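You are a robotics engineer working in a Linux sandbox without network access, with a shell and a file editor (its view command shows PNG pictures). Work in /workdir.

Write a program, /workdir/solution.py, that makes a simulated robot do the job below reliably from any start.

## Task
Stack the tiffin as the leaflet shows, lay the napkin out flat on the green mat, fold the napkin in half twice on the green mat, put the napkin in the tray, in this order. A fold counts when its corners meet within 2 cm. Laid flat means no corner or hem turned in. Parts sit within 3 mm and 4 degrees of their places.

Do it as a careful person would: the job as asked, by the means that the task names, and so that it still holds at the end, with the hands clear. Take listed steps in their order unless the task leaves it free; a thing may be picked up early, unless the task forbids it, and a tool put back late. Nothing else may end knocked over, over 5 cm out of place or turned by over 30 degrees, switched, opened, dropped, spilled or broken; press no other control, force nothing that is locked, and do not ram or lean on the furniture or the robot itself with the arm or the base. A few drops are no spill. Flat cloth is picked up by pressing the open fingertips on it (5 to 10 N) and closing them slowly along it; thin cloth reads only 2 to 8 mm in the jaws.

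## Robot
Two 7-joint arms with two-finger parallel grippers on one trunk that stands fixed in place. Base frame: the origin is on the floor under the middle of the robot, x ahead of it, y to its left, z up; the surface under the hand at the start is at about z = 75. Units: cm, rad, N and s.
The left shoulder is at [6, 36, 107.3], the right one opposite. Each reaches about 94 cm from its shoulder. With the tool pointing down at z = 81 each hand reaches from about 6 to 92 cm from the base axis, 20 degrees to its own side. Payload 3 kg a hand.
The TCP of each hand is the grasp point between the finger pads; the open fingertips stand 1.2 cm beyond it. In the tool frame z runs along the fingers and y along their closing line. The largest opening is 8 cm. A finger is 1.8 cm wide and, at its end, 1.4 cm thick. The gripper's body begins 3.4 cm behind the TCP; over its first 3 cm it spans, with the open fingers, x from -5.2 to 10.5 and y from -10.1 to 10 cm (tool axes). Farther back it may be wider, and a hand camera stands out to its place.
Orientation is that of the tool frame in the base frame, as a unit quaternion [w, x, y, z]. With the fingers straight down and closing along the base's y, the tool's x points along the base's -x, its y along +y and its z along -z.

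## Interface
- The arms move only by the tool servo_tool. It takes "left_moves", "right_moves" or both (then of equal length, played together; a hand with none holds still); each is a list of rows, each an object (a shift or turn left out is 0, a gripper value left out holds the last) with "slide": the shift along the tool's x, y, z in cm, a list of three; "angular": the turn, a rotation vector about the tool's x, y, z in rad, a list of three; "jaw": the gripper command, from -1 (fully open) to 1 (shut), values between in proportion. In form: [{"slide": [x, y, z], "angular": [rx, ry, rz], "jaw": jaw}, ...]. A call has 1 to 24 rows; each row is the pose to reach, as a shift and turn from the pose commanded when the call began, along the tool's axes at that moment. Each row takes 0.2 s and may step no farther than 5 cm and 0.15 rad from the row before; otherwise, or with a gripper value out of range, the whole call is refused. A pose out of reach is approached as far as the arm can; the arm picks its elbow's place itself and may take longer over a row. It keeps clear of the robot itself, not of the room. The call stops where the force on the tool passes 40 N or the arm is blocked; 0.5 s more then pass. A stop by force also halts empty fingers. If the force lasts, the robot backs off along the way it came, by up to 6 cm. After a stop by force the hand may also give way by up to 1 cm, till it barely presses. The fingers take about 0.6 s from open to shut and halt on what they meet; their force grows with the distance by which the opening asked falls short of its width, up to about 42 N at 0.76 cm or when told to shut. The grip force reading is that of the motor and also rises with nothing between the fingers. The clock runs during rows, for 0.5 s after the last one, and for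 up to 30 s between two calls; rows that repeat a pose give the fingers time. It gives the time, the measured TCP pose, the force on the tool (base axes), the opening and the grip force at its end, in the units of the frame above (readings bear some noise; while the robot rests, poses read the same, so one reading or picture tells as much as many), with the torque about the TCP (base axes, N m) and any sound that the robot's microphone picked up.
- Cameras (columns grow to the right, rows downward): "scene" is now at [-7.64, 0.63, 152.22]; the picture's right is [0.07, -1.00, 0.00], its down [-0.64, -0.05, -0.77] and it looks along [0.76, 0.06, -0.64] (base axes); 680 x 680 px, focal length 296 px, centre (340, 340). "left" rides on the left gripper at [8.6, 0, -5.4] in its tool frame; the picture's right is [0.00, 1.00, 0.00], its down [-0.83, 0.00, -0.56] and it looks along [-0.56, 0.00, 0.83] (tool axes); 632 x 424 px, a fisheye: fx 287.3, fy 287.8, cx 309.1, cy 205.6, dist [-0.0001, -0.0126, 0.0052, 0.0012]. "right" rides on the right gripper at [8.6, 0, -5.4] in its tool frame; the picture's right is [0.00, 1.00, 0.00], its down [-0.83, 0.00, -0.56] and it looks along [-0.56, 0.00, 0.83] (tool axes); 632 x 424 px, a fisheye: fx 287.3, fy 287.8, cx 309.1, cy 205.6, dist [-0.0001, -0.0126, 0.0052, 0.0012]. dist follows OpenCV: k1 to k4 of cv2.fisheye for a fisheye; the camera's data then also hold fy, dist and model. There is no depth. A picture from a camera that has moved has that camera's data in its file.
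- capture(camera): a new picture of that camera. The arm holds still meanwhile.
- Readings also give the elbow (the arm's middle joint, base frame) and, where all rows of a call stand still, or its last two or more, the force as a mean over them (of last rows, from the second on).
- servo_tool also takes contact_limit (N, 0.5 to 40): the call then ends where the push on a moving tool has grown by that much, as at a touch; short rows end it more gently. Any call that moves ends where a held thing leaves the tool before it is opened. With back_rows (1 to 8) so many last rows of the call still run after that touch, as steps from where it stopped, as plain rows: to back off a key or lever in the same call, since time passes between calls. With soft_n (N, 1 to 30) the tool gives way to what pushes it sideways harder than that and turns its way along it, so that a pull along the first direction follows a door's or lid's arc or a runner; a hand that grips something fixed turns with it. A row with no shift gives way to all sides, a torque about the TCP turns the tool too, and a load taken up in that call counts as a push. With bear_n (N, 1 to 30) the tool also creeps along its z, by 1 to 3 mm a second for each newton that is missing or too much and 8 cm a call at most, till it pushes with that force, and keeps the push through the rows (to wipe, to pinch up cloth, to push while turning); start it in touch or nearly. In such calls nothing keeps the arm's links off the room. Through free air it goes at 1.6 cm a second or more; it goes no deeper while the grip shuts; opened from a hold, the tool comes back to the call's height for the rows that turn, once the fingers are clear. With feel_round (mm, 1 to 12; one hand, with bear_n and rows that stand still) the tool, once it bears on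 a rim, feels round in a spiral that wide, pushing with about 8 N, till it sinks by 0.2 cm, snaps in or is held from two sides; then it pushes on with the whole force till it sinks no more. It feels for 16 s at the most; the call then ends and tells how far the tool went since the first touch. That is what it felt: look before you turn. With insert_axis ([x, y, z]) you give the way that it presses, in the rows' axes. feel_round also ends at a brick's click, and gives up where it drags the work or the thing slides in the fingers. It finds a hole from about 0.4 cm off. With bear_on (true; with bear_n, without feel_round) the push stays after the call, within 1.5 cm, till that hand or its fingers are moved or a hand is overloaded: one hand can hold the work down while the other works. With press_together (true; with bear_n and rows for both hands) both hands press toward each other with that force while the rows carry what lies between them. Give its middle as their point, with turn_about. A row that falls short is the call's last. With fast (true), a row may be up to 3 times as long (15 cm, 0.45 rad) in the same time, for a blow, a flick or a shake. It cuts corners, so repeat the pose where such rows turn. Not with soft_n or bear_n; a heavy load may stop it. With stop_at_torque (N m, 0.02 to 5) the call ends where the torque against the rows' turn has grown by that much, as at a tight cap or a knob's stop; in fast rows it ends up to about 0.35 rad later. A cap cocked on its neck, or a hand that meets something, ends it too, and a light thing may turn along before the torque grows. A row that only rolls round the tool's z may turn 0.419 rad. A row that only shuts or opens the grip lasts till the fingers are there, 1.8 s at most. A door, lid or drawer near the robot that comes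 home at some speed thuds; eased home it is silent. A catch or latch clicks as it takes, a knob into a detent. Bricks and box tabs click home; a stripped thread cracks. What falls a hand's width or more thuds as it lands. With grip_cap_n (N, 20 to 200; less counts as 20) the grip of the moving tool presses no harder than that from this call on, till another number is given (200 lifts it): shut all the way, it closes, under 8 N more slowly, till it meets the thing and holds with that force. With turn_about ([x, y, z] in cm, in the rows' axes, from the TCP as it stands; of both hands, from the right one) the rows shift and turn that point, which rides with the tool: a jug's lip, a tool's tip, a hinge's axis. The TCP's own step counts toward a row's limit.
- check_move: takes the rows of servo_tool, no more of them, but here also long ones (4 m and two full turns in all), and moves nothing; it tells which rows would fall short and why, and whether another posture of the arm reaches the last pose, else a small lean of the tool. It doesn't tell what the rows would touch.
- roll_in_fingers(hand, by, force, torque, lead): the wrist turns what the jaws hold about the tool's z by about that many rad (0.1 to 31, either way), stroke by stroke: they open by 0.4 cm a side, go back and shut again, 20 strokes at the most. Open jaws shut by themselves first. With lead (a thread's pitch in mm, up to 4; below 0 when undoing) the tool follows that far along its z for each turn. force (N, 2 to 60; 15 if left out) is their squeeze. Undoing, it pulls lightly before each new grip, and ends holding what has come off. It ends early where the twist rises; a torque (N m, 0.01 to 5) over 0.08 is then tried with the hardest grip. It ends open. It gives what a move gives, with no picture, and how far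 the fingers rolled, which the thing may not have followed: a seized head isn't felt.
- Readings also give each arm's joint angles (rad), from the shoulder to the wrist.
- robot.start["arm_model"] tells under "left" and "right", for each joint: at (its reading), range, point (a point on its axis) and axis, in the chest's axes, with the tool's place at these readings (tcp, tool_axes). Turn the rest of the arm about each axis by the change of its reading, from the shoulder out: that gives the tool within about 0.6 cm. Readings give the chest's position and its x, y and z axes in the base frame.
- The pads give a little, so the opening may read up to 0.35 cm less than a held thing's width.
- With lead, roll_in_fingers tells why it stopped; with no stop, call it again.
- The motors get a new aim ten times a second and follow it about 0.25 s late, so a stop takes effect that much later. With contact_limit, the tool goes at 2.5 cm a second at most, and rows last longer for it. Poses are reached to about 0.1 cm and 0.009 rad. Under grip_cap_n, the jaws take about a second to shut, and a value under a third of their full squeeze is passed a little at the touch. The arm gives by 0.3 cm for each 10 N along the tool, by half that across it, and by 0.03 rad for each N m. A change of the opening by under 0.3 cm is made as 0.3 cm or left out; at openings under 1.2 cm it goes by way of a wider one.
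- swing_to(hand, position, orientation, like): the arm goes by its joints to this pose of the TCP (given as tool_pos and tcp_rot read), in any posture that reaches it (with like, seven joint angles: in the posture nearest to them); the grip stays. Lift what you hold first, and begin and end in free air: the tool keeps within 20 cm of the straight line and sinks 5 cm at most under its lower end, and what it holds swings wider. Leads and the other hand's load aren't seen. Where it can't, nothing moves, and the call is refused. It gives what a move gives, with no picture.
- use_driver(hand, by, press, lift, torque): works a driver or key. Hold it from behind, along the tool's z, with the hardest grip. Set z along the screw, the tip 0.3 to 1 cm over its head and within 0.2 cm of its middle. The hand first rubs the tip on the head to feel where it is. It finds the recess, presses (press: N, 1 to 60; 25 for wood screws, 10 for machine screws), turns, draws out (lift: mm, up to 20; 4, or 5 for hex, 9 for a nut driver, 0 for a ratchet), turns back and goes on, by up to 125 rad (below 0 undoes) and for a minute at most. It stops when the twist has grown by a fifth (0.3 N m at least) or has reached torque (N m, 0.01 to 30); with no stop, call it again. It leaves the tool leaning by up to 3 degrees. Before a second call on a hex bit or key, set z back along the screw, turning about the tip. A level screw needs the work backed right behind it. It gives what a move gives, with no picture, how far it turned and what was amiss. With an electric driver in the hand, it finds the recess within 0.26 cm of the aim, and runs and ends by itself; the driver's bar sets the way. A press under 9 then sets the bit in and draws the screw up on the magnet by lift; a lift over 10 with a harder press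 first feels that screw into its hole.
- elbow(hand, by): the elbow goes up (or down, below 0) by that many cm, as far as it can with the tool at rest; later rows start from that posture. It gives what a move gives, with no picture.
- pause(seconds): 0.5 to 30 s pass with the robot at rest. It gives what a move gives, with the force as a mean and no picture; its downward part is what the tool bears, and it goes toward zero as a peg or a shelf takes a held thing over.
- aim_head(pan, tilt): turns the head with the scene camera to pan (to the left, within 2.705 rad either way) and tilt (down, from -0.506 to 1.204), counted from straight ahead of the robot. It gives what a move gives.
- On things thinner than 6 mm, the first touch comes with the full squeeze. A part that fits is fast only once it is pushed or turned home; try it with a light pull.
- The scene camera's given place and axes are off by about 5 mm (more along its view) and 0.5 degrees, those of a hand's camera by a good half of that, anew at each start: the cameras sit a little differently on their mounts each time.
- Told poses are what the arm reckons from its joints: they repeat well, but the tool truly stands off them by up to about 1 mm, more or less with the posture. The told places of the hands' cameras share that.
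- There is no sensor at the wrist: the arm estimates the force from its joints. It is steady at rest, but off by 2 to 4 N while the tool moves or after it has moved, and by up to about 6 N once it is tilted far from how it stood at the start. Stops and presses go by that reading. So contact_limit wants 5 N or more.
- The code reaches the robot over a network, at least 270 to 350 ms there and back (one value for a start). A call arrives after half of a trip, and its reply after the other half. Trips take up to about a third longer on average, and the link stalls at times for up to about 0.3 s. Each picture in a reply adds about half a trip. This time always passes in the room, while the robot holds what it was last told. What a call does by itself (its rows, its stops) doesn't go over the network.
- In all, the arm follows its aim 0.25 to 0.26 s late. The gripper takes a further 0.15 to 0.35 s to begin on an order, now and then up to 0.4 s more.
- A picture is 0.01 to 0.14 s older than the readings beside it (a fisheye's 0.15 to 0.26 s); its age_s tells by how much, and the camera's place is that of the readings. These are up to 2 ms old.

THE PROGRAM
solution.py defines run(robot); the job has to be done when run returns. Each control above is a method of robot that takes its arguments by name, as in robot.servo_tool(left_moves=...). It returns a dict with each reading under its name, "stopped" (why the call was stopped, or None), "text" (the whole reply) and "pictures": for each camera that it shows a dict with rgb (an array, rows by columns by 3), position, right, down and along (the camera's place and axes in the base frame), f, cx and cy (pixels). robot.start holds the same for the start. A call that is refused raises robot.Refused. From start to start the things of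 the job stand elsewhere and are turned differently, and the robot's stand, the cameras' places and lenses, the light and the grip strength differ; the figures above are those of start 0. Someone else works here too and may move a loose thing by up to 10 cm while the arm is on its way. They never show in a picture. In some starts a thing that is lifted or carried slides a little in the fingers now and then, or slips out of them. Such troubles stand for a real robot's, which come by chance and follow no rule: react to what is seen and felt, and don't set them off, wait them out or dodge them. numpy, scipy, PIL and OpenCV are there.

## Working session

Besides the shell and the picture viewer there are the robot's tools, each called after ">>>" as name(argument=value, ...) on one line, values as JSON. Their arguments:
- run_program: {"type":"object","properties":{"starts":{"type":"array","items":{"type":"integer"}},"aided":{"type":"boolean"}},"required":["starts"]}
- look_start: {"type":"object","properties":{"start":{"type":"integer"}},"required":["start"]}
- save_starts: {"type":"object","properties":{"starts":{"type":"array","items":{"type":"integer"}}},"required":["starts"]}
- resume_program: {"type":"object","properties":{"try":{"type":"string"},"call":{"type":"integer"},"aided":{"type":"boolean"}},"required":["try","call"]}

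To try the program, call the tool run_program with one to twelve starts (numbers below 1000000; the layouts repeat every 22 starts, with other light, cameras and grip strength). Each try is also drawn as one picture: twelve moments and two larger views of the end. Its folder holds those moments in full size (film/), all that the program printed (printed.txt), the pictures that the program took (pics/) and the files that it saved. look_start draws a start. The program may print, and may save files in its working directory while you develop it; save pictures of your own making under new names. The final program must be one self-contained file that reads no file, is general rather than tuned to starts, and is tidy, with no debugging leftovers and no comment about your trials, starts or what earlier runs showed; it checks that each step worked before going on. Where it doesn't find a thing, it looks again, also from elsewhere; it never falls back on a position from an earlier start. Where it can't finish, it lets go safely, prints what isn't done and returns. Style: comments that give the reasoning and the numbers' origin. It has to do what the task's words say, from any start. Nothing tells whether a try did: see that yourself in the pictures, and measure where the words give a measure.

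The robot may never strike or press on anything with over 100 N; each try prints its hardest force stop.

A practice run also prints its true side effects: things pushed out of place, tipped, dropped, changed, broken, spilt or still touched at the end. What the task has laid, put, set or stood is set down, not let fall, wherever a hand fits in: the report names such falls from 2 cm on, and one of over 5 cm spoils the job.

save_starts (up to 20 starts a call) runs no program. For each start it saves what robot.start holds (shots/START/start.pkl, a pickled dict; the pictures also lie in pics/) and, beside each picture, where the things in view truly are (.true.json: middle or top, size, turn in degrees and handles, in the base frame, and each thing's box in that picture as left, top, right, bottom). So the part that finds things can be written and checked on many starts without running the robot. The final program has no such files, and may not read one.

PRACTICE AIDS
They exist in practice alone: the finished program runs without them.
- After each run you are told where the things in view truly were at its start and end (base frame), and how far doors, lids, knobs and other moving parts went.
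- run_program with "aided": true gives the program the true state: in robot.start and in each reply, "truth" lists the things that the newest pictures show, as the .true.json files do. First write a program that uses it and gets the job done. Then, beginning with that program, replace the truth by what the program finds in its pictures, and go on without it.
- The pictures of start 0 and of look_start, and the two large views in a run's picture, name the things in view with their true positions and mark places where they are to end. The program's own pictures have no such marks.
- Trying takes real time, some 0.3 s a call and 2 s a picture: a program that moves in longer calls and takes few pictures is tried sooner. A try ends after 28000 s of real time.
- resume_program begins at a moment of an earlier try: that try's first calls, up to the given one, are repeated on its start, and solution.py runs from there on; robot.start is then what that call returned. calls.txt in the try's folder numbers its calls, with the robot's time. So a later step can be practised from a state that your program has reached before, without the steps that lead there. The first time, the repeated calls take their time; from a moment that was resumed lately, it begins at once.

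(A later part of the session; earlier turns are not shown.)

```bash
cd /workdir; cat src/f_sight.py; cat dev/x6.py dev/x8.py dev/z.py dev/line.py dev/folds.py dev/mk.sh dev/ed.py
```

```text
# ---------------------------------------------------------------- seeing the napkin and the tray

NAPKIN = 27.2       # its side, measured lying flat
PITCH = 2.92        # nine pale stripes, 0.9 wide, run each way this far apart
MARGINS = (1.45, 2.4)       # from the outer stripes' middles to the hems
TRAY = 21.0         # the tray's side, with walls 0.6 thick and 2.8 high round a floor 0.5 thick
TRAY_RIM, TRAY_FLOOR = TABLE + 2.8, TABLE + 0.5


def redness(rgb):
    """About 0.45 on the napkin's checks, and near 0 or below on steel, wood, food and the mat in any light."""
    r, g, b = np.moveaxis(rgb + 6.0, -1, 0)
    return (r - g) / (r + g) - (g - b) / (g + b)


def disc(radius):
    return cv2.getStructuringElement(cv2.MORPH_ELLIPSE, (2 * round(radius) + 1,) * 2)


def edge_in_lane(border, through, out, width=0.9):
    """The farthest point along `out` that the border reaches within a lane through the given point."""
    offsets = border - through
    aside = np.abs(offsets @ across(out))
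    return through + out * (offsets[aside <= max(width, aside.min())] @ out).max()


Tip = collections.namedtuple('Tip', 'place out likeness')


class Sight:
    """The napkin's outline as a picture shows it from above."""

    def __init__(self, picture, centre, z=MAT + 0.15):
        self.plan = plan = Plan(centre, 32.0, 0.125)
        seen = picture.sees(plan.at(z))
        self.red = cv2.GaussianBlur(redness(picture.colours(plan.at(z))) * seen, (0, 0), 0.8)
        checks = self.red[self.red > 0.15]
        level = 0.45 * np.percentile(checks, 75) if len(checks) > 300 else 1.0
        # The pale stripes between the checks are 0.9 wide.
        mask = cv2.morphologyEx((self.red > level).astype(np.uint8), cv2.MORPH_OPEN, disc(1))
        mask = cv2.morphologyEx(mask, cv2.MORPH_CLOSE, disc(1.0 / plan.cell))
        self.border, self.area = plan.outline(mask)
        self.found = self.area > 40
        if self.found:
            self.centre = self.border.mean(0)
            self.whole = plan.read(cv2.erode(seen.astype(np.uint8), disc(4), borderValue=0), self.border).min() > 0.5

    def tips(self):
        """The points that stick out of the outline, as Tip(place, outward direction, likeness to a true corner)."""
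        if not self.found:
            return []
        steps = np.linalg.norm(np.diff(self.border, axis=0), axis=1)
        run = np.r_[0.0, np.cumsum(steps)]
        ring = np.stack([np.interp(np.arange(0, run[-1], 0.2), run, xy) for xy in self.border.T], 1)
        chords = [np.roll(ring, shift, 0) - ring for shift in (-17, 17)]       # 3.4 cm to either side
        bend = np.array([(bearing(behind) - bearing(ahead)) % (2 * PI) for ahead, behind in zip(*chords)])
        tips = []
        for k in np.flatnonzero((bend == ndimage.minimum_filter1d(bend, 21, mode='wrap')) & (bend < 2.4)):
            edges = [np.roll(ring, -k, 0)[way * np.arange(4, 20)] for way in (1, -1)]
            ways = np.array([unit(edge[8:].mean(0) - edge[:8].mean(0)) for edge in edges])
            likeness = 0.0
            if abs(ways[0] @ ways[1]) < 0.6:
                vertex = np.linalg.solve([across(way) for way in ways],
                                         [across(way) @ edge.mean(0) for way, edge in zip(ways, edges)])
                likeness = self.likeness(vertex, ways) if dist(vertex, ring[k]) < 1.2 else 0.0
            tips.append(Tip(ring[k], -unit(chords[0][k] / np.linalg.norm(chords[0][k]) + unit(chords[1][k])), likeness))
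        return tips

    def likeness(self, vertex, ways):
        """How well the checks between two edges match those at a corner (a correlation).

        The stripes are 0.9 wide and 2.92 apart, and the first is centred 1.45 or 2.4 inside a hem.
        A fold's edge seldom runs along the stripes, and more seldom at such a distance.
        """
        steps = np.arange(0.4, 4.6, 0.2)
        patch = self.plan.read(self.red, vertex + steps[:, None, None] * ways[0] + steps[:, None] * ways[1])
        bands = [np.clip(2.5 * np.abs(nearest_turn(steps - first, 0, 2.92)) - 0.6, 0, 1)
                 for first in (1.25, 1.45, 1.65, 2.2, 2.4, 2.6)]
        return max(np.corrcoef(patch.ravel(), np.outer(a, b).ravel())[0, 1] for a in bands for b in bands)


def quadratic(xy):
    x, y = np.moveaxis(xy / 14.0, -1, 0)
    return np.stack([np.ones_like(x), x, y, x * x, x * y, y * y], -1)


class Square:
    """Where the hems of a mostly open napkin would lie with nothing turned in, read from its stripes."""

    def __init__(self, sight):
        self.origin, self.border = sight.centre, sight.border
        inside = cv2.fillPoly(np.zeros(sight.red.shape, np.uint8),
                              [np.round((sight.border - sight.plan.origin) / sight.plan.cell)[:, ::-1].astype(np.int32)], 1)
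        depth = (cv2.distanceTransform(inside, cv2.DIST_L2, 5) * sight.plan.cell)[::2, ::2]
        xy, red, cell = sight.plan.xy[::2, ::2] - self.origin, sight.red[::2, ::2], 2 * sight.plan.cell
        body = depth > 0.4
        pale = (red[body].mean() - red) * body
        spectrum = np.abs(np.fft.fft2(pale * depth, (512, 512)))
        waves = np.stack(np.meshgrid(*[2 * PI * np.fft.fftfreq(512, cell)] * 2, indexing='ij'), -1)
        spectrum[np.abs(np.linalg.norm(waves, axis=-1) * PITCH / (2 * PI) - 1) > 0.15] = 0
        first = waves.reshape(-1, 2)[spectrum.argmax()]
        second = waves.reshape(-1, 2)[(spectrum * (np.abs(waves @ first) < 0.5 * first @ first)).argmax()]
        points, models, follows = xy[body], [], True
        for wave in (first, second):
            beat = ndimage.gaussian_filter(pale * np.exp(-1j * xy @ wave), 1.5 / cell)[body]
            model, miss = self.follow(points, beat)
            model[1:3] += wave * 14.0
            models.append(model * PITCH / (2 * PI))
            follows &= np.abs(miss) < 0.7
        self.fit = follows.mean()
        # Where the stripes break off short of the outline, that is a flap's fold and no hem.
        trust = 0.3 + follows[spatial.cKDTree(points).query(sight.border - self.origin)[1]]
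        border = quadratic(sight.border - self.origin) @ np.transpose(models)
        low = np.array([self.first_hem(run, trust + 0.2 * (sight.border[:, 0] < self.origin[0])) for run in border.T])
        self.back = np.linalg.lstsq(quadratic(quadratic(points) @ np.transpose(models) - low - NAPKIN / 2), points, rcond=None)[0]
        self.excess = np.abs(border - low - NAPKIN / 2).max() - NAPKIN / 2
        ring = np.array([(-1, -1), (1, -1), (1, 1), (-1, 1)]) * NAPKIN / 2
        if np.linalg.det(self.back[1:3]) < 0:
            ring = ring[::-1]
        # Side 0 faces the robot, then come the right, the far and the left side; side k runs from corner k to k + 1.
        self.ring = np.roll(ring, -np.argmin(self.place(ring + np.roll(ring, -1, 0))[:, 0]), 0)
        self.corners = self.place(self.ring)
        self.centre = self.corners.mean(0)
        self.hems = np.array([self.on_side(k, share) for k in range(4) for share in np.arange(0, 1, 1 / 14)])
        offsets = self.hems[:, None] - sight.border
        self.feet = sight.border[np.linalg.norm(offsets, axis=-1).argmin(1)]
        self.gaps = np.linalg.norm(self.hems - self.feet, axis=1) * (sight.plan.read(inside, self.hems) < 0.5)

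    @staticmethod
    def follow(points, beat):
        """The stripes' phase as a quadratic, grown from the middle outwards; and what it misses by."""
        terms, radius = quadratic(points), np.linalg.norm(points, axis=1)
        model = np.r_[np.angle(beat[radius < 3].sum()), np.zeros(5)]
        stiffness = np.diag([0, 0.01, 0.01, 0.3, 0.3, 0.3]) * np.abs(beat).mean() * 50
        for reach in np.repeat([4, 6, 8, 10, 12, 15, 20], 3):
            miss = np.angle(beat * np.exp(-1j * terms @ model))
            weights = np.abs(beat) * np.exp(-(miss / 0.7) ** 2) * (radius < reach)
            model += np.linalg.solve(terms.T * weights @ terms + stiffness + 1e-9 * np.eye(6), terms.T @ (weights * miss) - stiffness @ model)
        return model, miss

    @staticmethod
    def first_hem(run, weights):
        """Of the places that the stripes allow for the hems, that which most of the outline keeps to."""
        def merit(low):
            beyond = np.abs(run - low - NAPKIN / 2) - NAPKIN / 2
            return weights @ (np.exp(-(beyond / 0.45) ** 2) - 2.0 * (beyond > 0.8))

        return max((PITCH * n - margin for n in range(-9, 1) for margin in MARGINS), key=merit)

    def place(self, uv):
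        return self.origin + quadratic(np.asarray(uv, float)) @ self.back

    def on_side(self, k, share):
        return self.place(self.ring[k] + (self.ring[(k + 1) % 4] - self.ring[k]) * share)


class Quad:
    """Four straight sides fitted to an outline.

    Side 0 faces the robot, then come the right, the far and the left side; side k runs from corner k to k + 1.
    """

    def __init__(self, border):
        self.border = border
        centre, turn, size = bounding_box(border)
        self.out, reach = [], []
        for k in range(4):
            out = heading(turn + PI + k * PI / 2)
            lanes = np.linspace(-0.35, 0.35, 15) * size[(k + 1) % 2]
            edge = np.array([edge_in_lane(border, centre + across(out) * lane, out, 0.3) for lane in lanes])
            slopes = [(b - a) @ out / ((b - a) @ across(out)) for a, b in itertools.combinations(edge, 2)]
            self.out.append(unit(out - across(out) * np.clip(np.median(slopes), -0.4, 0.4)))
            reach.append(np.median(edge @ self.out[k]))
        self.corners = np.array([np.linalg.solve([self.out[k - 1], self.out[k]], [reach[k - 1], reach[k]])
                                 for k in range(4)])
        self.centre = self.corners.mean(0)
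        self.lengths = np.linalg.norm(np.roll(self.corners, -1, 0) - self.corners, axis=1)
        self.gaps = np.linalg.norm(border - self.corners[:, None], axis=-1).min(1)      # corners turned in
        self.excess = (border @ np.transpose(self.out) - reach).max()                   # flaps sticking out

    def on_side(self, k, share):
        return self.corners[k] + (self.corners[(k + 1) % 4] - self.corners[k]) * share


def find_tray(picture, centre):
    """(middle, turn) of the tray, the one large orange-brown square on the table; or None."""
    plan = Plan(centre, 32.0, 0.2)
    rgb = cv2.GaussianBlur(picture.colours(plan.at(TRAY_RIM)), (0, 0), 1.0) + 6.0
    wood = (rgb[..., 0] > 1.4 * rgb[..., 2]) & (rgb[..., 0] > 1.1 * rgb[..., 1]) & (redness(rgb) < 0.15)
    border, area = plan.outline(ndimage.binary_opening(wood & picture.sees(plan.at(TRAY_RIM)), iterations=2))
    if area < 100:
        return None
    middle, turn, size = bounding_box(border)
    return (middle, turn) if np.abs(size - TRAY).max() < 1.8 else None
print = log
VARIANT = 0
NPIC = [0]
def picture(self, hand):
    r = self.arms.robot.capture(camera=hand); NPIC[0] += 1
    t = truth(r, 'napkin')
    if t and self.mat is not None:
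        c = np.array(t['own_corners'])
        log('  pic%d' % NPIC[0], hand[0], 't%d' % self.arms.reply['time_s'], ' '.join('%.1f,%.1f,%.1f' % (p[0], p[1], p[2] - 75.2) for p in c), 'open', t['lies_open'], 'top %.1f' % (t['top_z'] - 75.2), 'sides', np.round(np.linalg.norm(c - np.roll(c, -1, 0), axis=1), 1), 'max %.1f' % np.linalg.norm(c[:, None] - c, axis=-1).max())
    return Picture(r['pictures'][hand], self.arms.at[hand], self.arms.width(hand), self.mounts[hand])
Cell.picture = picture
def traced(cls, name):
    f = getattr(cls, name)
    def g(self, *a, **k):
        if cls is Napkin: log('>', name)
        r = f(self, *a, **k)
        if cls is not Napkin: log('   .', name, r, [round(self.arms.width(h), 2) for h in HANDS])
        return r
    setattr(cls, name, g)
for n in ('open_up', 'turn_over', 'fold_across', 'fold_along', 'put_in_tray'): traced(Napkin, n)
for n in ('gather', 'lay'): traced(Fingers, n)
def fake_tiffin(cell):
    t = Tiffin(cell); t.axis = cell.mat[:2] + (-8.5, 24.5); t.bail = 0.0; t.count = 4; t.note_obstacles()
def main(robot):
    cell = Cell(robot)
    cell.survey()
    log('mat', cell.mat)
    fake_tiffin(cell)
    n = Napkin(cell)
    n.find_tray()
    flat = n.spread()
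    strip = n.fold_across(flat)
    quarter = strip and n.fold_along(strip)
    quarter and n.put_in_tray(quarter)
import os, re
LIMIT = 700
m = re.search(r'start(\d+)', os.getcwd()); START = int(m[1]) if m else 0
ORDER = [133, 151, 116, 117, 119, 122, 110, 112, 113, 114, 115, 118]
IDX = ORDER.index(START) if START in ORDER else START
def peek(self, tag):
    log('   @', tag)
    self.cell.picture(min(HANDS, key=lambda h: self.arms.at[h][2] + 0.1 * abs(self.arms.at[h][1])))
def peeking(cls, name):
    f = getattr(cls, name)
    def g(self, *a, **k):
        r = f(self, *a, **k)
        if PEEK[0]: peek(self, name)
        return r
    setattr(cls, name, g)
PEEK = [False]
for n in ('gather', 'sweep'): peeking(Fingers, n)
def staged(name, on, margin):
    f = getattr(Napkin, name)
    def g(self, *a, **k):
        if self.arms.reply['time_s'] > LIMIT - margin: raise GiveUp('time')
        PEEK[0] = on
        return f(self, *a, **k)
    setattr(Napkin, name, g)
traced(Napkin, 'unfold')
for a in (('open_up', False, 230), ('unfold', True, 30), ('turn_over', False, 140), ('smooth', False, 90), ('fold_across', False, 90), ('fold_along', False, 0), ('put_in_tray', True, -100)): staged(*a)
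_note2 = Arms.note
STATE = {'flip': {h: False for h in HANDS}, 'prev': None, 'things': {}}
def note2(self, r):
    for h in HANDS:
        q = r[h + '_joint angles']; flip = abs(q[0]) > 1.5 and abs(q[2]) > 1.5 or q[5] < 0
        if flip != STATE['flip'][h]:
            log('   FLIP', h, flip, r['time_s'], 'from', STATE['prev'][h], 'to', r[h + '_tool_pos'], self.at[h][3:], q)
        STATE['flip'][h] = flip
        if 'meet the other' in r['text'] or 'leant' in r['text'] or 'passed its limit' in r['text'] and h + ' hand' in r['text']:
            log('   joints', h[0], r[h + '_tool_pos'], q, r[h + '_wrist_force'])
    for name in ('tiffin leaflet', 'tray'):
        t = truth(r, name)
        if t:
            if name in STATE['things'] and dist(t['centre'], STATE['things'][name][0]) > 0.15: log('   MOVED', name, STATE['things'][name], t['centre'], r['time_s'])
            STATE['things'][name] = t['centre'], r['time_s']
    out = _note2(self, r)
    STATE['prev'] = {h: (self.at[h].copy(), r[h + '_joint angles']) for h in HANDS}
    return out
Arms.note = note2
Napkin.peek = lambda self, tag: peek(self, tag)
_fa = Napkin.fold_across
def main(robot):
    log('START', [(t['name'], t['centre']) for t in robot.start.get('truth', []) if t['name'] in ('tiffin leaflet', 'tray') and 'centre' in t])
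    cell = Cell(robot)
    cell.survey()
    log('mat', cell.mat, 'mounts', [list(np.round(cell.mounts[h], 4)) for h in HANDS].__repr__().replace('np.float64', ''))
    fake_tiffin(cell)
    n = Napkin(cell)
    n.CARRY = [(4.5, -1), (4.5, 1), (0, 1)][IDX % 3]
    n.LIMITS = (1.9, 2.1)
    log('VARIANT', n.CARRY)
    n.find_tray()
    flat = n.spread()
    strip = n.fold_across(flat)
    if not strip:
        log('STRIP REJECTED'); strip = Quad(n.look(CLOTH + 0.3).border)
        if strip.lengths[1::2].max() > 15.5: return
    quarter = n.fold_along(strip)
    if not quarter:
        log('QUARTER REJECTED'); quarter = Quad(n.look(CLOTH + 0.6).border)
        if quarter.lengths.max() > 16.5: return
    log('TRAY', n.put_in_tray(quarter))
    log('DONE', cell.arms.reply['time_s'])
# usage: z.py RUN cols half px start:pic ...   (circles: where the true corners appear)
import sys; sys.path.insert(0,'/workdir/dev')
from off import *
ims=[]
for a in sys.argv[5:]:
    s,ns=a.split(':')
    for n in ns.split(','):
        P,C=shot('%s_start%s'%(sys.argv[1],s),int(n)); S=Sight(P,C[:,:2].mean(0))
        ims.append(zoom(P,C,S.centre if S.found else C[:,:2].mean(0),float(sys.argv[3]),float(sys.argv[4]),s+':'+n))
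sheet('/workdir/v/a.png',ims,int(sys.argv[2]))
import sys,re
run=sys.argv[1]
for s in sys.argv[2:]:
    o=[]
    for l in open(f'/workdir/runs/{run}_start{s}/log.txt'):
        if l.startswith('> fold_across') and '-a' not in sys.argv: o.append('FOLD'); continue
        m=re.match(r'\s*pic(\d+) (\w) t(\d+).*open ([\d.]+)',l)
        if m:
            if m[4]!='0.26' : o.append('%s:%s'%(m[1],m[4][1:]))
            t=m[3]
        elif l.startswith('>'): o.append('|'+l.split()[1][:6].upper()+'@'+t)
        elif l.startswith('tight'): o.append('T%.0f'%float(l.split()[2]))
        elif l.startswith('second'): o.append('S%.1f'%float(re.search(r'\] ([-\d.]+)\)',l)[1]))
        elif l.startswith('drag'): o.append('D'+l.split()[1][0])
        elif l.startswith('stroke'): o.append('s'+l.split()[1])
        elif '!!' in l: o.append('!'+('40' if 'limit' in l else 'arm' if 'other arm' in l else 'str' if 'stretched' in l else 'j' if 'at its end' in l else '?'))
        elif 'False' in l and l.startswith('   .'): o.append(l.split()[1]+'X')
        elif l.startswith(('SWING','   MOVED','GIVEUP','CRASH','STRIP','QUARTER','TRAY')) or 'FLIP' in l and 'True' in l: o.append(' '.join(l.split()[:2]))
    print('==',s,' '.join(o))
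import sys,re,numpy as np
run=sys.argv[1]
def cs(l): return np.array([[float(v) for v in p.split(',')] for p in l.split()[3:7]])
for s in sys.argv[2:]:
    L=open(f'/workdir/runs/{run}_start{s}/log.txt').read().split('\n'); last=None; tag=''; names=None; sq=''
    for l in L:
        l=re.sub(r' +',' ',l).strip()
        if l.startswith('VARIANT'): print('==',s,l[8:])
        if l.startswith('pic'): last=cs(l); top=l.split()[10]; pic=l.split()[0][3:]
        if l.startswith('square'): sq=l.split('] [')[1].split(']')[0]
        if l.startswith('> fold_across'):
            c=last; o=np.argsort(c[:,0]); n=sorted(o[:2],key=lambda i:c[i,1]); f=sorted(o[2:],key=lambda i:c[i,1]); names=[f[0],n[0],n[1],f[1]]  # bottom..top
            c=c[names]; print(' flat p%s FR,NR,NL,FL z'%pic,c[:,2],'skew %.1f'%((c[0,1]+c[3,1]-c[1,1]-c[2,1])/2),'depth %.1f %.1f'%(c[0,0]-c[1,0],c[3,0]-c[2,0]),'gaps(NL,NR,FR,FL)',sq)
        if names is None: continue
        c=last[names]
        if l.startswith('strip'):
            print(' strip p%s near-far: R'%pic,(c[1]-c[0]).round(1),'L',(c[2]-c[3]).round(1),'Q',l[l.index('] [')+2:])
        def sp(): return 'xy %.1f 3d %.1f top %s | '%(np.linalg.norm(c[:,None,:2]-c[:,:2],axis=-1).max(),np.linalg.norm(c[:,None]-c,axis=-1).max(),top)+' '.join('%.1f,%.1f,%.1f'%tuple(p) for p in c-[*c[:,:2].mean(0),0])
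        if l.startswith('quarter'): print(' quart p%s'%pic,sp(),'Q',l[l.index('] [')+2:])
        if l.startswith('laid'): print(' tray  p%s'%pic,sp(),'Q',l[l.index('] [')+2:l.index('(')])
        if l.startswith('@'): tag=l[2:]
        elif tag and l.startswith('pic'):
            if '-v' in sys.argv or 1: print('   ',tag,pic,sp())
            tag=''
#!/bin/bash
cd /workdir; cat src/[a-y]_*.py dev/dbg.py $(for x in "$@"; do echo dev/$x.py; done) > solution.py; python3 -c "import ast;ast.parse(open('solution.py').read())"
def sub(f, a, b):
    f = '/workdir/' + f
    s = open(f).read(); assert s.count(a) == 1, (f, a, s.count(a)); open(f, 'w').write(s.replace(a, b))
def block(f, start, end, text):
    f = '/workdir/' + f
    s = open(f).read(); a = s.index(start); b = s.index(end, a + 1) if end else len(s)
    open(f, 'w').write(s[:a] + text + s[b:])
G, H, F, D = 'src/g_cloth.py', 'src/h_napkin.py', 'src/f_sight.py', 'src/d_cell.py'
```

```bash
cd /workdir; cat src/a_core.py src/d_cell.py; python3 dev/line.py 072 110 112 113 114 115 116 117 118 119 122 133 151 | cut -c1-900
```

```text
"""Stack the tiffin, lay the napkin flat on the mat, fold it twice and put it in the tray.

Units are cm, rad and N, in the base frame. A hand's pose is [x, y, z, yaw, tx, ty]: the TCP, the turn
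about the vertical (0: closing along y, camera towards the robot) and the lean of the fingers towards
(tx, ty). Yaw is not wrapped, so that a turn always goes the way that the wrist can follow.
"""
import collections
import itertools
import math

import cv2
import numpy as np
from scipy import ndimage, optimize, spatial
from scipy.spatial.transform import Rotation

PI = math.pi
HANDS = ('left', 'right')
OTHER = {'left': 'right', 'right': 'left'}
SIDE = {'left': 1.0, 'right': -1.0}
SHOULDER = {'left': np.array([6.0, 36.0, 107.3]), 'right': np.array([6.0, -36.0, 107.3])}
TABLE = 75.0    # given with the task
MAT = 75.2      # the mat is 2 mm thick
TIP = 1.35      # the TCP stands this high over a surface when the fingertips touch it


class GiveUp(Exception):
    """A step cannot be finished."""


# ---------------------------------------------------------------- geometry

def unit(v):
    v = np.asarray(v, float)
    return v / (np.linalg.norm(v) + 1e-12)


def heading(angle):
    return np.array([math.cos(angle), math.sin(angle)])


def bearing(v):
    return math.atan2(v[1], v[0])


def across(v):
    """v turned a quarter to the left."""
    return np.array([-v[1], v[0]])


def dist(a, b):
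    return float(np.linalg.norm(np.asarray(a, float) - b))


def nearest_turn(angle, to, period=2 * PI):
    return to + (angle - to + period / 2) % period - period / 2


def pose(xy, z, yaw=0.0, lean=(0.0, 0.0)):
    return np.array([xy[0], xy[1], z, yaw, lean[0], lean[1]], float)


def shifted(p, xy=(0.0, 0.0), z=None):
    """The pose moved sideways by xy and, if given, to the height z."""
    return pose(p[:2] + xy, p[2] if z is None else z, p[3], p[4:])


def tool_axes(p):
    turn = Rotation.from_rotvec([p[5], -p[4], 0.0]) * Rotation.from_rotvec([0.0, 0.0, p[3]])
    return turn.as_matrix() * [-1.0, 1.0, -1.0]


def pose_from(position, quaternion, yaw_near):
    axes = Rotation.from_quat([*quaternion[1:], quaternion[0]]).as_matrix()
    lean = unit(axes[:2, 2]) * math.acos(np.clip(-axes[2, 2], -1, 1))
    upright = Rotation.from_rotvec([-lean[1], lean[0], 0.0]).as_matrix() @ axes
    return pose(position, position[2], nearest_turn(bearing(-upright[:2, 0]), yaw_near), lean)


# ---------------------------------------------------------------- motion

class Arms:
    """Moves the hands through poses in the base frame."""

    def __init__(self, robot):
        self.robot = robot
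        self.at = {hand: np.zeros(6) for hand in HANDS}
        self.shut = {hand: False for hand in HANDS}
        self.note(robot.start)

    def note(self, reply):
        self.reply = reply
        for hand in HANDS:
            self.at[hand] = pose_from(reply[hand + '_tool_pos'], reply[hand + '_tcp_rot'], self.at[hand][3])
        return reply

    def width(self, hand):
        return self.reply[hand + '_gripper_width']

    def holds(self, hand):
        """Shut on nothing the jaws read 0; cloth or a tin's wall keeps them 1.5 mm or more apart."""
        return self.shut[hand] and self.width(hand) > 0.05

    def play(self, rows, **options):
        """Plays {hand: [(pose, opening or None), ...]}. False if a call was stopped."""
        lead_in = self.between([self.at[hand] for hand in rows], [path[0][0] for path in rows.values()], 4.6)[:-1]
        rows = {hand: [(poses[i], None) for poses in lead_in] + list(rows[hand]) for i, hand in enumerate(rows)}
        base = dict(self.at)
        for first in range(0, len(next(iter(rows.values()))), 24):
            moves = {}
            for hand, path in rows.items():
                axes = tool_axes(base[hand])
                moves[hand + '_moves'] = part = []
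                for p, opening in path[first:first + 24]:
                    part.append({'slide': (axes.T @ (p[:3] - base[hand][:3])).tolist(),
                                 'angular': Rotation.from_matrix(axes.T @ tool_axes(p)).as_rotvec().tolist()})
                    if opening is not None:
                        part[-1]['jaw'] = float(np.clip(1 - opening / 4, -1, 1))
                        self.shut[hand] = opening == 0
                base[hand] = self.at[hand] = p
            if self.note(self.robot.servo_tool(**moves, **options))['stopped']:
                return False
        return True

    @staticmethod
    def between(start, end, step):
        """The hands' poses on the way from start to end, in steps that a row can take."""
        start, change = np.array(start), np.array(end) - start
        shift = np.linalg.norm(change[:, :3], axis=1).max()
        turn = (np.abs(change[:, 3]) + np.linalg.norm(change[:, 4:], axis=1)).max()
        count = max(1, math.ceil(shift / step - 1e-6), math.ceil(turn / 0.14 - 1e-6))
        return [start + change * k / count for k in range(1, count + 1)]

    def move(self, ways, step=4.5, opening=None, **options):
        """Takes the hands through {hand: [pose, ...]}, in rows of up to `step` cm. True if they got there.

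        The hands pass their n-th poses together. The last row is drawn out, so that the arm has
        settled when the call ends and its reading can stand for the commanded pose.
        """
        points = [np.array([self.at[hand] for hand in ways])]
        for leg in range(max(len(way) for way in ways.values())):
            points += self.between(points[-1], [way[min(leg, len(way) - 1)] for way in ways.values()], step)
        last = points[-1] - points[-2]
        if np.abs(last[:, :3]).max() > 1.0 or np.abs(last[:, 3:]).max() > 0.04:
            points[-1:] = [points[-1] - last * rest for rest in (0.4, 0.1, 0.0)]
        return self.play({hand: [(p[i], opening) for p in points[1:]] for i, hand in enumerate(ways)}, **options) \
            and all(dist(self.at[hand][:3], way[-1][:3]) < 2.0 for hand, way in ways.items())

    def go(self, hand, *way, **options):
        return self.move({hand: way}, **options)

    def rise(self, hands, z, **options):
        return self.move({hand: [shifted(self.at[hand], z=max(z, self.at[hand][2]))] for hand in hands}, **options)

    def touch(self, hands, z):
        """Lowers the hands to z at most, 1.5 cm a second, till they meet something. True if they did."""
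        return not self.move({hand: [shifted(self.at[hand], z=z)] for hand in hands}, step=0.3, contact_limit=5)

    def jaws(self, hands, *openings, **options):
        return self.play({hand: [(self.at[hand], opening) for opening in openings] for hand in hands}, **options)


# ---------------------------------------------------------------- the robot at its table

OVER = 97.0     # a hand at this height clears the stacked tiffin (90.5), even with a tin (4.6) hanging from it


def hand_boxes(opening):
    """Middles and half sizes of boxes round the fingers, knuckles, body, camera and wrist (tool frame)."""
    y = opening / 2
    spans = np.array([((-1.0, 1.0), (-y - 1.5, y + 1.5), (-1.0, 1.2)),
                      ((-1.3, 1.3), (-y - 3.6, y + 3.6), (-3.4, -1.0)),
                      ((-5.2, 5.2), (-10.1, 10.1), (-13.0, -3.4)),
                      ((5.2, 10.5), (-3.5, 3.5), (-10.0, -3.4)),
                      ((-6.0, 6.0), (-6.0, 6.0), (-30.0, -13.0))])
    return spans.mean(2), np.ptp(spans, axis=2) / 2


def gap_to(points, p, opening):
    """The least distance from the points to a hand in this pose."""
    middles, halves = hand_boxes(opening)
    beyond = np.abs(((points - p[:3]) @ tool_axes(p))[:, None] - middles) - halves
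    return np.linalg.norm(np.maximum(beyond, 0.0), axis=-1).min()


def hands_gap(p, q):
    """The distance between hands in these poses. The robot asks for 3."""
    points = np.concatenate([middle + half * box_points(*[(-1, 1)] * 3, count=(5, 9, 3)) for middle, half in zip(*hand_boxes(8))])
    return gap_to(q[:3] + points @ tool_axes(q).T, p, 8)


def reaches(hand, p):
    """The arm is not quite straight, and its last joint (-3.65 to 2.08 on the left) is off its stops."""
    return stretch(hand, p) < 70.5 and -3.3 < SIDE[hand] * (p[3] - azimuth(hand, p)) < 1.85


class Cell:
    """Takes pictures, knows what stands where, and keeps the hands clear of it."""

    def __init__(self, robot):
        self.arms = Arms(robot)
        self.mounts = {hand: np.zeros(6) for hand in HANDS}
        self.mat = None
        self.obstacles = {}

    def picture(self, hand):
        data = self.arms.robot.capture(camera=hand)['pictures'][hand]
        return Picture(data, self.arms.at[hand], self.arms.width(hand), self.mounts[hand])

    def clearance(self, p, opening, ignore=()):
        """The least distance from a hand in this pose to the known things, and from its body to the table."""
        points = np.concatenate([points for name, points in self.obstacles.items() if name not in ignore])
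        (middles, halves), up = hand_boxes(opening), tool_axes(p)[2]
        return min(gap_to(points, p, opening), p[2] + (middles @ up - halves @ np.abs(up))[2:].min() - TABLE)

    @staticmethod
    def parked(hand):
        """Nearer than 55 to the shoulder, the upper arm would stand upright and could turn over."""
        return pose((56.0, 66.0 * SIDE[hand]), 102.0)

    def out_of_the_way(self, hand):
        return dist(self.arms.at[hand][:3], self.parked(hand)[:3]) < 2

    def twisted(self, hand):
        """Whether the shoulder or the wrist has turned over, and would soon run into a stop."""
        joints = self.arms.reply[hand + '_joint angles']
        return abs(joints[2]) > 1.3 or abs(joints[4]) > 1.5 or joints[5] < 0

    def park(self, hand):
        """Takes the hand out to its side, where it is swung back if it is twisted."""
        arms, goal = self.arms, self.parked(hand)
        if not self.out_of_the_way(hand) and not self.fly({hand: goal}) and arms.at[hand][2] < OVER - 1:
            # What blocks the way up is the other arm.
            arms.go(hand, shifted(arms.at[hand], (-4.0, 7.0 * SIDE[hand]), max(arms.at[hand][2], TABLE + 9)))
            self.fly({hand: goal})
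        clear = arms.at[hand][2] > OVER - 1 and arms.at[hand][0] < 70       # a swing strays by up to 20 and sinks by 5
        if clear and (self.twisted(hand) or not self.out_of_the_way(hand)):
            print('SWING', hand, arms.reply[hand + '_joint angles'])
            arms.at[hand] = goal
            arms.note(arms.robot.swing_to(hand=hand, position=goal[:3].tolist(), orientation=[0, 0, 1, 0],
                                          like=[azimuth(hand, goal), 0.2, 0, 2.0, 0, 1.0, azimuth(hand, goal)]))

    def fly(self, goals, **options):
        """Takes the hands up, across and down to {hand: pose}."""
        arms = self.arms
        if 'opening' in options and min(arms.at[hand][2] for hand in goals) < TABLE + 8:
            arms.rise(goals, TABLE + 9)     # the fingers move only clear of things
        return arms.move({hand: [shifted(p, z=max(p[2], OVER)) for p in (arms.at[hand], goal)] + [goal]
                          for hand, goal in goals.items()}, **options)

    def travel(self, hand, goal, **options):
        """Takes one hand to the goal. The other gets out of the way first, unless it holds something."""
        if self.twisted(hand) and not self.arms.holds(hand):
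            self.park(hand)
        if not self.arms.holds(OTHER[hand]):
            self.park(OTHER[hand])
        return self.fly({hand: goal}, **options)

    def look(self, hand, target, height=30.0, turn=0.0, back=9.0):
        self.travel(hand, view_pose(hand, np.asarray(target, float), height, turn, back), opening=8)
        return self.picture(hand)

    def survey(self):
        """Finds the mat and, by its edges seen from several sides, how the hands' cameras are mounted."""
        for hand, y in (('left', 8), ('right', -25), ('left', 40), ('right', 0)):
            mat = rough_mat(self.look(hand, (64, y), 38, back=14))
            if mat is None:
                continue
            views = {hand: self.mat_views(hand, mat) for hand in (hand, OTHER[hand])}
            self.mat, self.mounts, quality = calibrate(views, mat)
            if quality > 0.7:
                break
        else:
            raise GiveUp('the green mat is not to be seen')
        # The leaflet stands right behind the mat, is up to 4 cm wider on a side and leans back 0.6 cm a cm.
        leaflet = box_points((0, 0), (-23, 23), (0, 27), count=(1, 24, 14))
        leaflet[:, 0] = self.mat[3] / 2 + 0.4 + 0.6 * leaflet[:, 2]
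        self.obstacles['leaflet'] = turned(leaflet, self.mat[2]) + lifted(self.mat[:2], TABLE)

    def mat_views(self, hand, mat):
        """Two views from above and two from close by: only near and far together tell a shift from a turn."""
        pictures = [self.look(hand, mat[:2], turn=turn) for turn in (-SIDE[hand], SIDE[hand])]
        near_edge = mat[:2] - heading(mat[2]) * (mat[3] / 2 - 1)
        for turn in (0.8, -0.8):
            low = pose(near_edge, MAT + 5, mat[2] + turn)
            if len(pictures) == 2:
                self.travel(hand, low)
            else:
                self.arms.go(hand, low)
            pictures.append(self.picture(hand))
        return pictures
== 110 |OPEN_U@54 12:.5 S0.9 T30 13:.43 S0.0 T20 14:.69 |TURN_O@194 Dl !40 15:.66 Dl 16:.61 17:.61 |OPEN_U@242 18:.4 S0.8 T30 19:.43 S0.9 T22 20:.77 |TURN_O@377 T23 21:.96 s28 22:.95 |TURN_O@477 T23 23:.96 s42 24:.96 GIVEUP time
== 112 |OPEN_U@54 12:.34 S0.9 T30 13:.37 S0.9 T23 14:.87 |TURN_O@196 !40 !40 T23 15:.96 FOLD 16:.5 |FOLD_A@355 17:.27 |PUT_IN@441 18:.27 19:.22 20:.09 21:.21 TRAY True
== 113 |OPEN_U@57 12:.39 S0.9 T30 13:.37 S0.9 T22 14:.96 |TURN_O@201 !40 !40 T23 15:.87 s4 s0 s14 s9 16:.84 s35 s39 s31 17:.92 FOLD 18:.49 |FOLD_A@524 QUARTER REJECTED |PUT_IN@619 22:.23 23:.11 24:.24 TRAY True
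== 114 |OPEN_U@56 12:.41 S0.9 T30 13:.42 S0.9 T24 14:.71 |TURN_O@194 T22 15:.92 s43 16:.91 |TURN_O@304 T23 17:.98 FOLD 18:.5 |FOLD_A@470 |PUT_IN@557 21:.23 22:.12 23:.2 24:.28 25:.28 26:.28 TRAY False
== 115 |OPEN_U@54 12:.4 S0.9 T26 13:.45 S0.8 T23 14:.68 |TURN_O@191 Dl 15:.72 Dr 16:.69 17:.69 |OPEN_U@237 18:.41 S0.9 T30 19:.4 S0.9 T23 20:.82 |TURN_O@374 T23 21:.94 FOLD 22:.49 STRIP REJECTED 23:.49 |FOLD_A@528 QUARTER REJECTED |PUT_IN@616 27:.22 28:.1 29:.23 30:.25 TRAY False
== 116 |OPEN_U@54 12:.39 S0.9 T30 13:.36 S0.8 T23 14:.96 |TURN_O@191 T22 15:.95 s28 16:.96 FOLD 17:.51 |FOLD_A@367 18:.28 |PUT_IN@451 19:.28 TRAY False
== 117 |OPEN_U@55 12:.42 S0.4 T24 13:.76 14:.79 |TURN_O@157 T23 15:.99 FOLD 16:.51 |FOLD_A@303 17:.27 |PUT_IN@382 18:.27 19:.22 20:.1 21:.17 23:.27 24:.27 TRAY True
== 118 |OPEN_U@54 12:.31 S0.6 T29 13:.4 S0.8 T21 14:.85 |TURN_O@192 T23 15:.94 FOLD 16:.49 |FOLD_A@346 |PUT_IN@433 19:.23 20:.11 21:.23 TRAY True
== 119 |OPEN_U@55 12:.43 S0.8 !40 !40 T27 13:.43 S0.9 T22 FLIP left SWING left 14:.46 |OPEN_U@210 !? 15:.44 16:.44 |OPEN_U@247 17:.33 S0.6 T30 18:.48 S0.7 T23 19:.62 |TURN_O@391 Dl 20:.57 21:.57 Dr 22:.57 23:.57 |OPEN_U@456 24:.41 S0.7 T30 25:.47 S0.8 T23 26:.67 GIVEUP time
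== 122 |OPEN_U@54 12:.51 S0.9 T30 13:.44 S0.4 !arm T20 FLIP left SWING left 14:.62 |TURN_O@197 Dl 15:.59 Dr 16:.62 17:.62 |OPEN_U@258 18:.38 S0.8 T24 19:.64 20:.66 |TURN_O@360 T23 21:.96 FOLD 22:.52 STRIP REJECTED 23:.52 |FOLD_A@503 24:.28 |PUT_IN@583 25:.28 26:.25 27:.12 28:.25 29:.27 30:.27 31:.27 TRAY False
== 133 |OPEN_U@54 12:.48 13:.49 |OPEN_U@103 14:.4 S0.5 T25 15:.72 16:.77 |TURN_O@207 T20 !? !arm !? 17:.93 18:.93 s14 19:.94 |TURN_O@318 T23 20:.96 FOLD 21:.51 |FOLD_A@458 22:.27 |PUT_IN@537 23:.27 24:.23 25:.32 26:.31 27:.31 28:.32 29:.32 TRAY False
== 151 |OPEN_U@55 12:.31 S0.8 T23 13:.25 14:.25 15:.25 |OPEN_U@155 16:.33 S0.6 T22 17:.44 18:.48 |OPEN_U@263 19:.37 S0.7 !40 T30 20:.37 S0.8 T21 21:.49 |OPEN_U@409 22:.36 S0.7 T24 23:.31 24:.32 25:.32 GIVEUP time
```

```bash
cd /workdir; rm -f v/a.png; python3 dev/z.py 072 4 20 11 119:19,21,23,26 122:14,15,17,20 110:14,15,17,20 115:14,15,17,20; ls -la v/a.png
```

```text
-rw-r--r-- 1 agent agent 3938157 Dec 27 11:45 v/a.png
```

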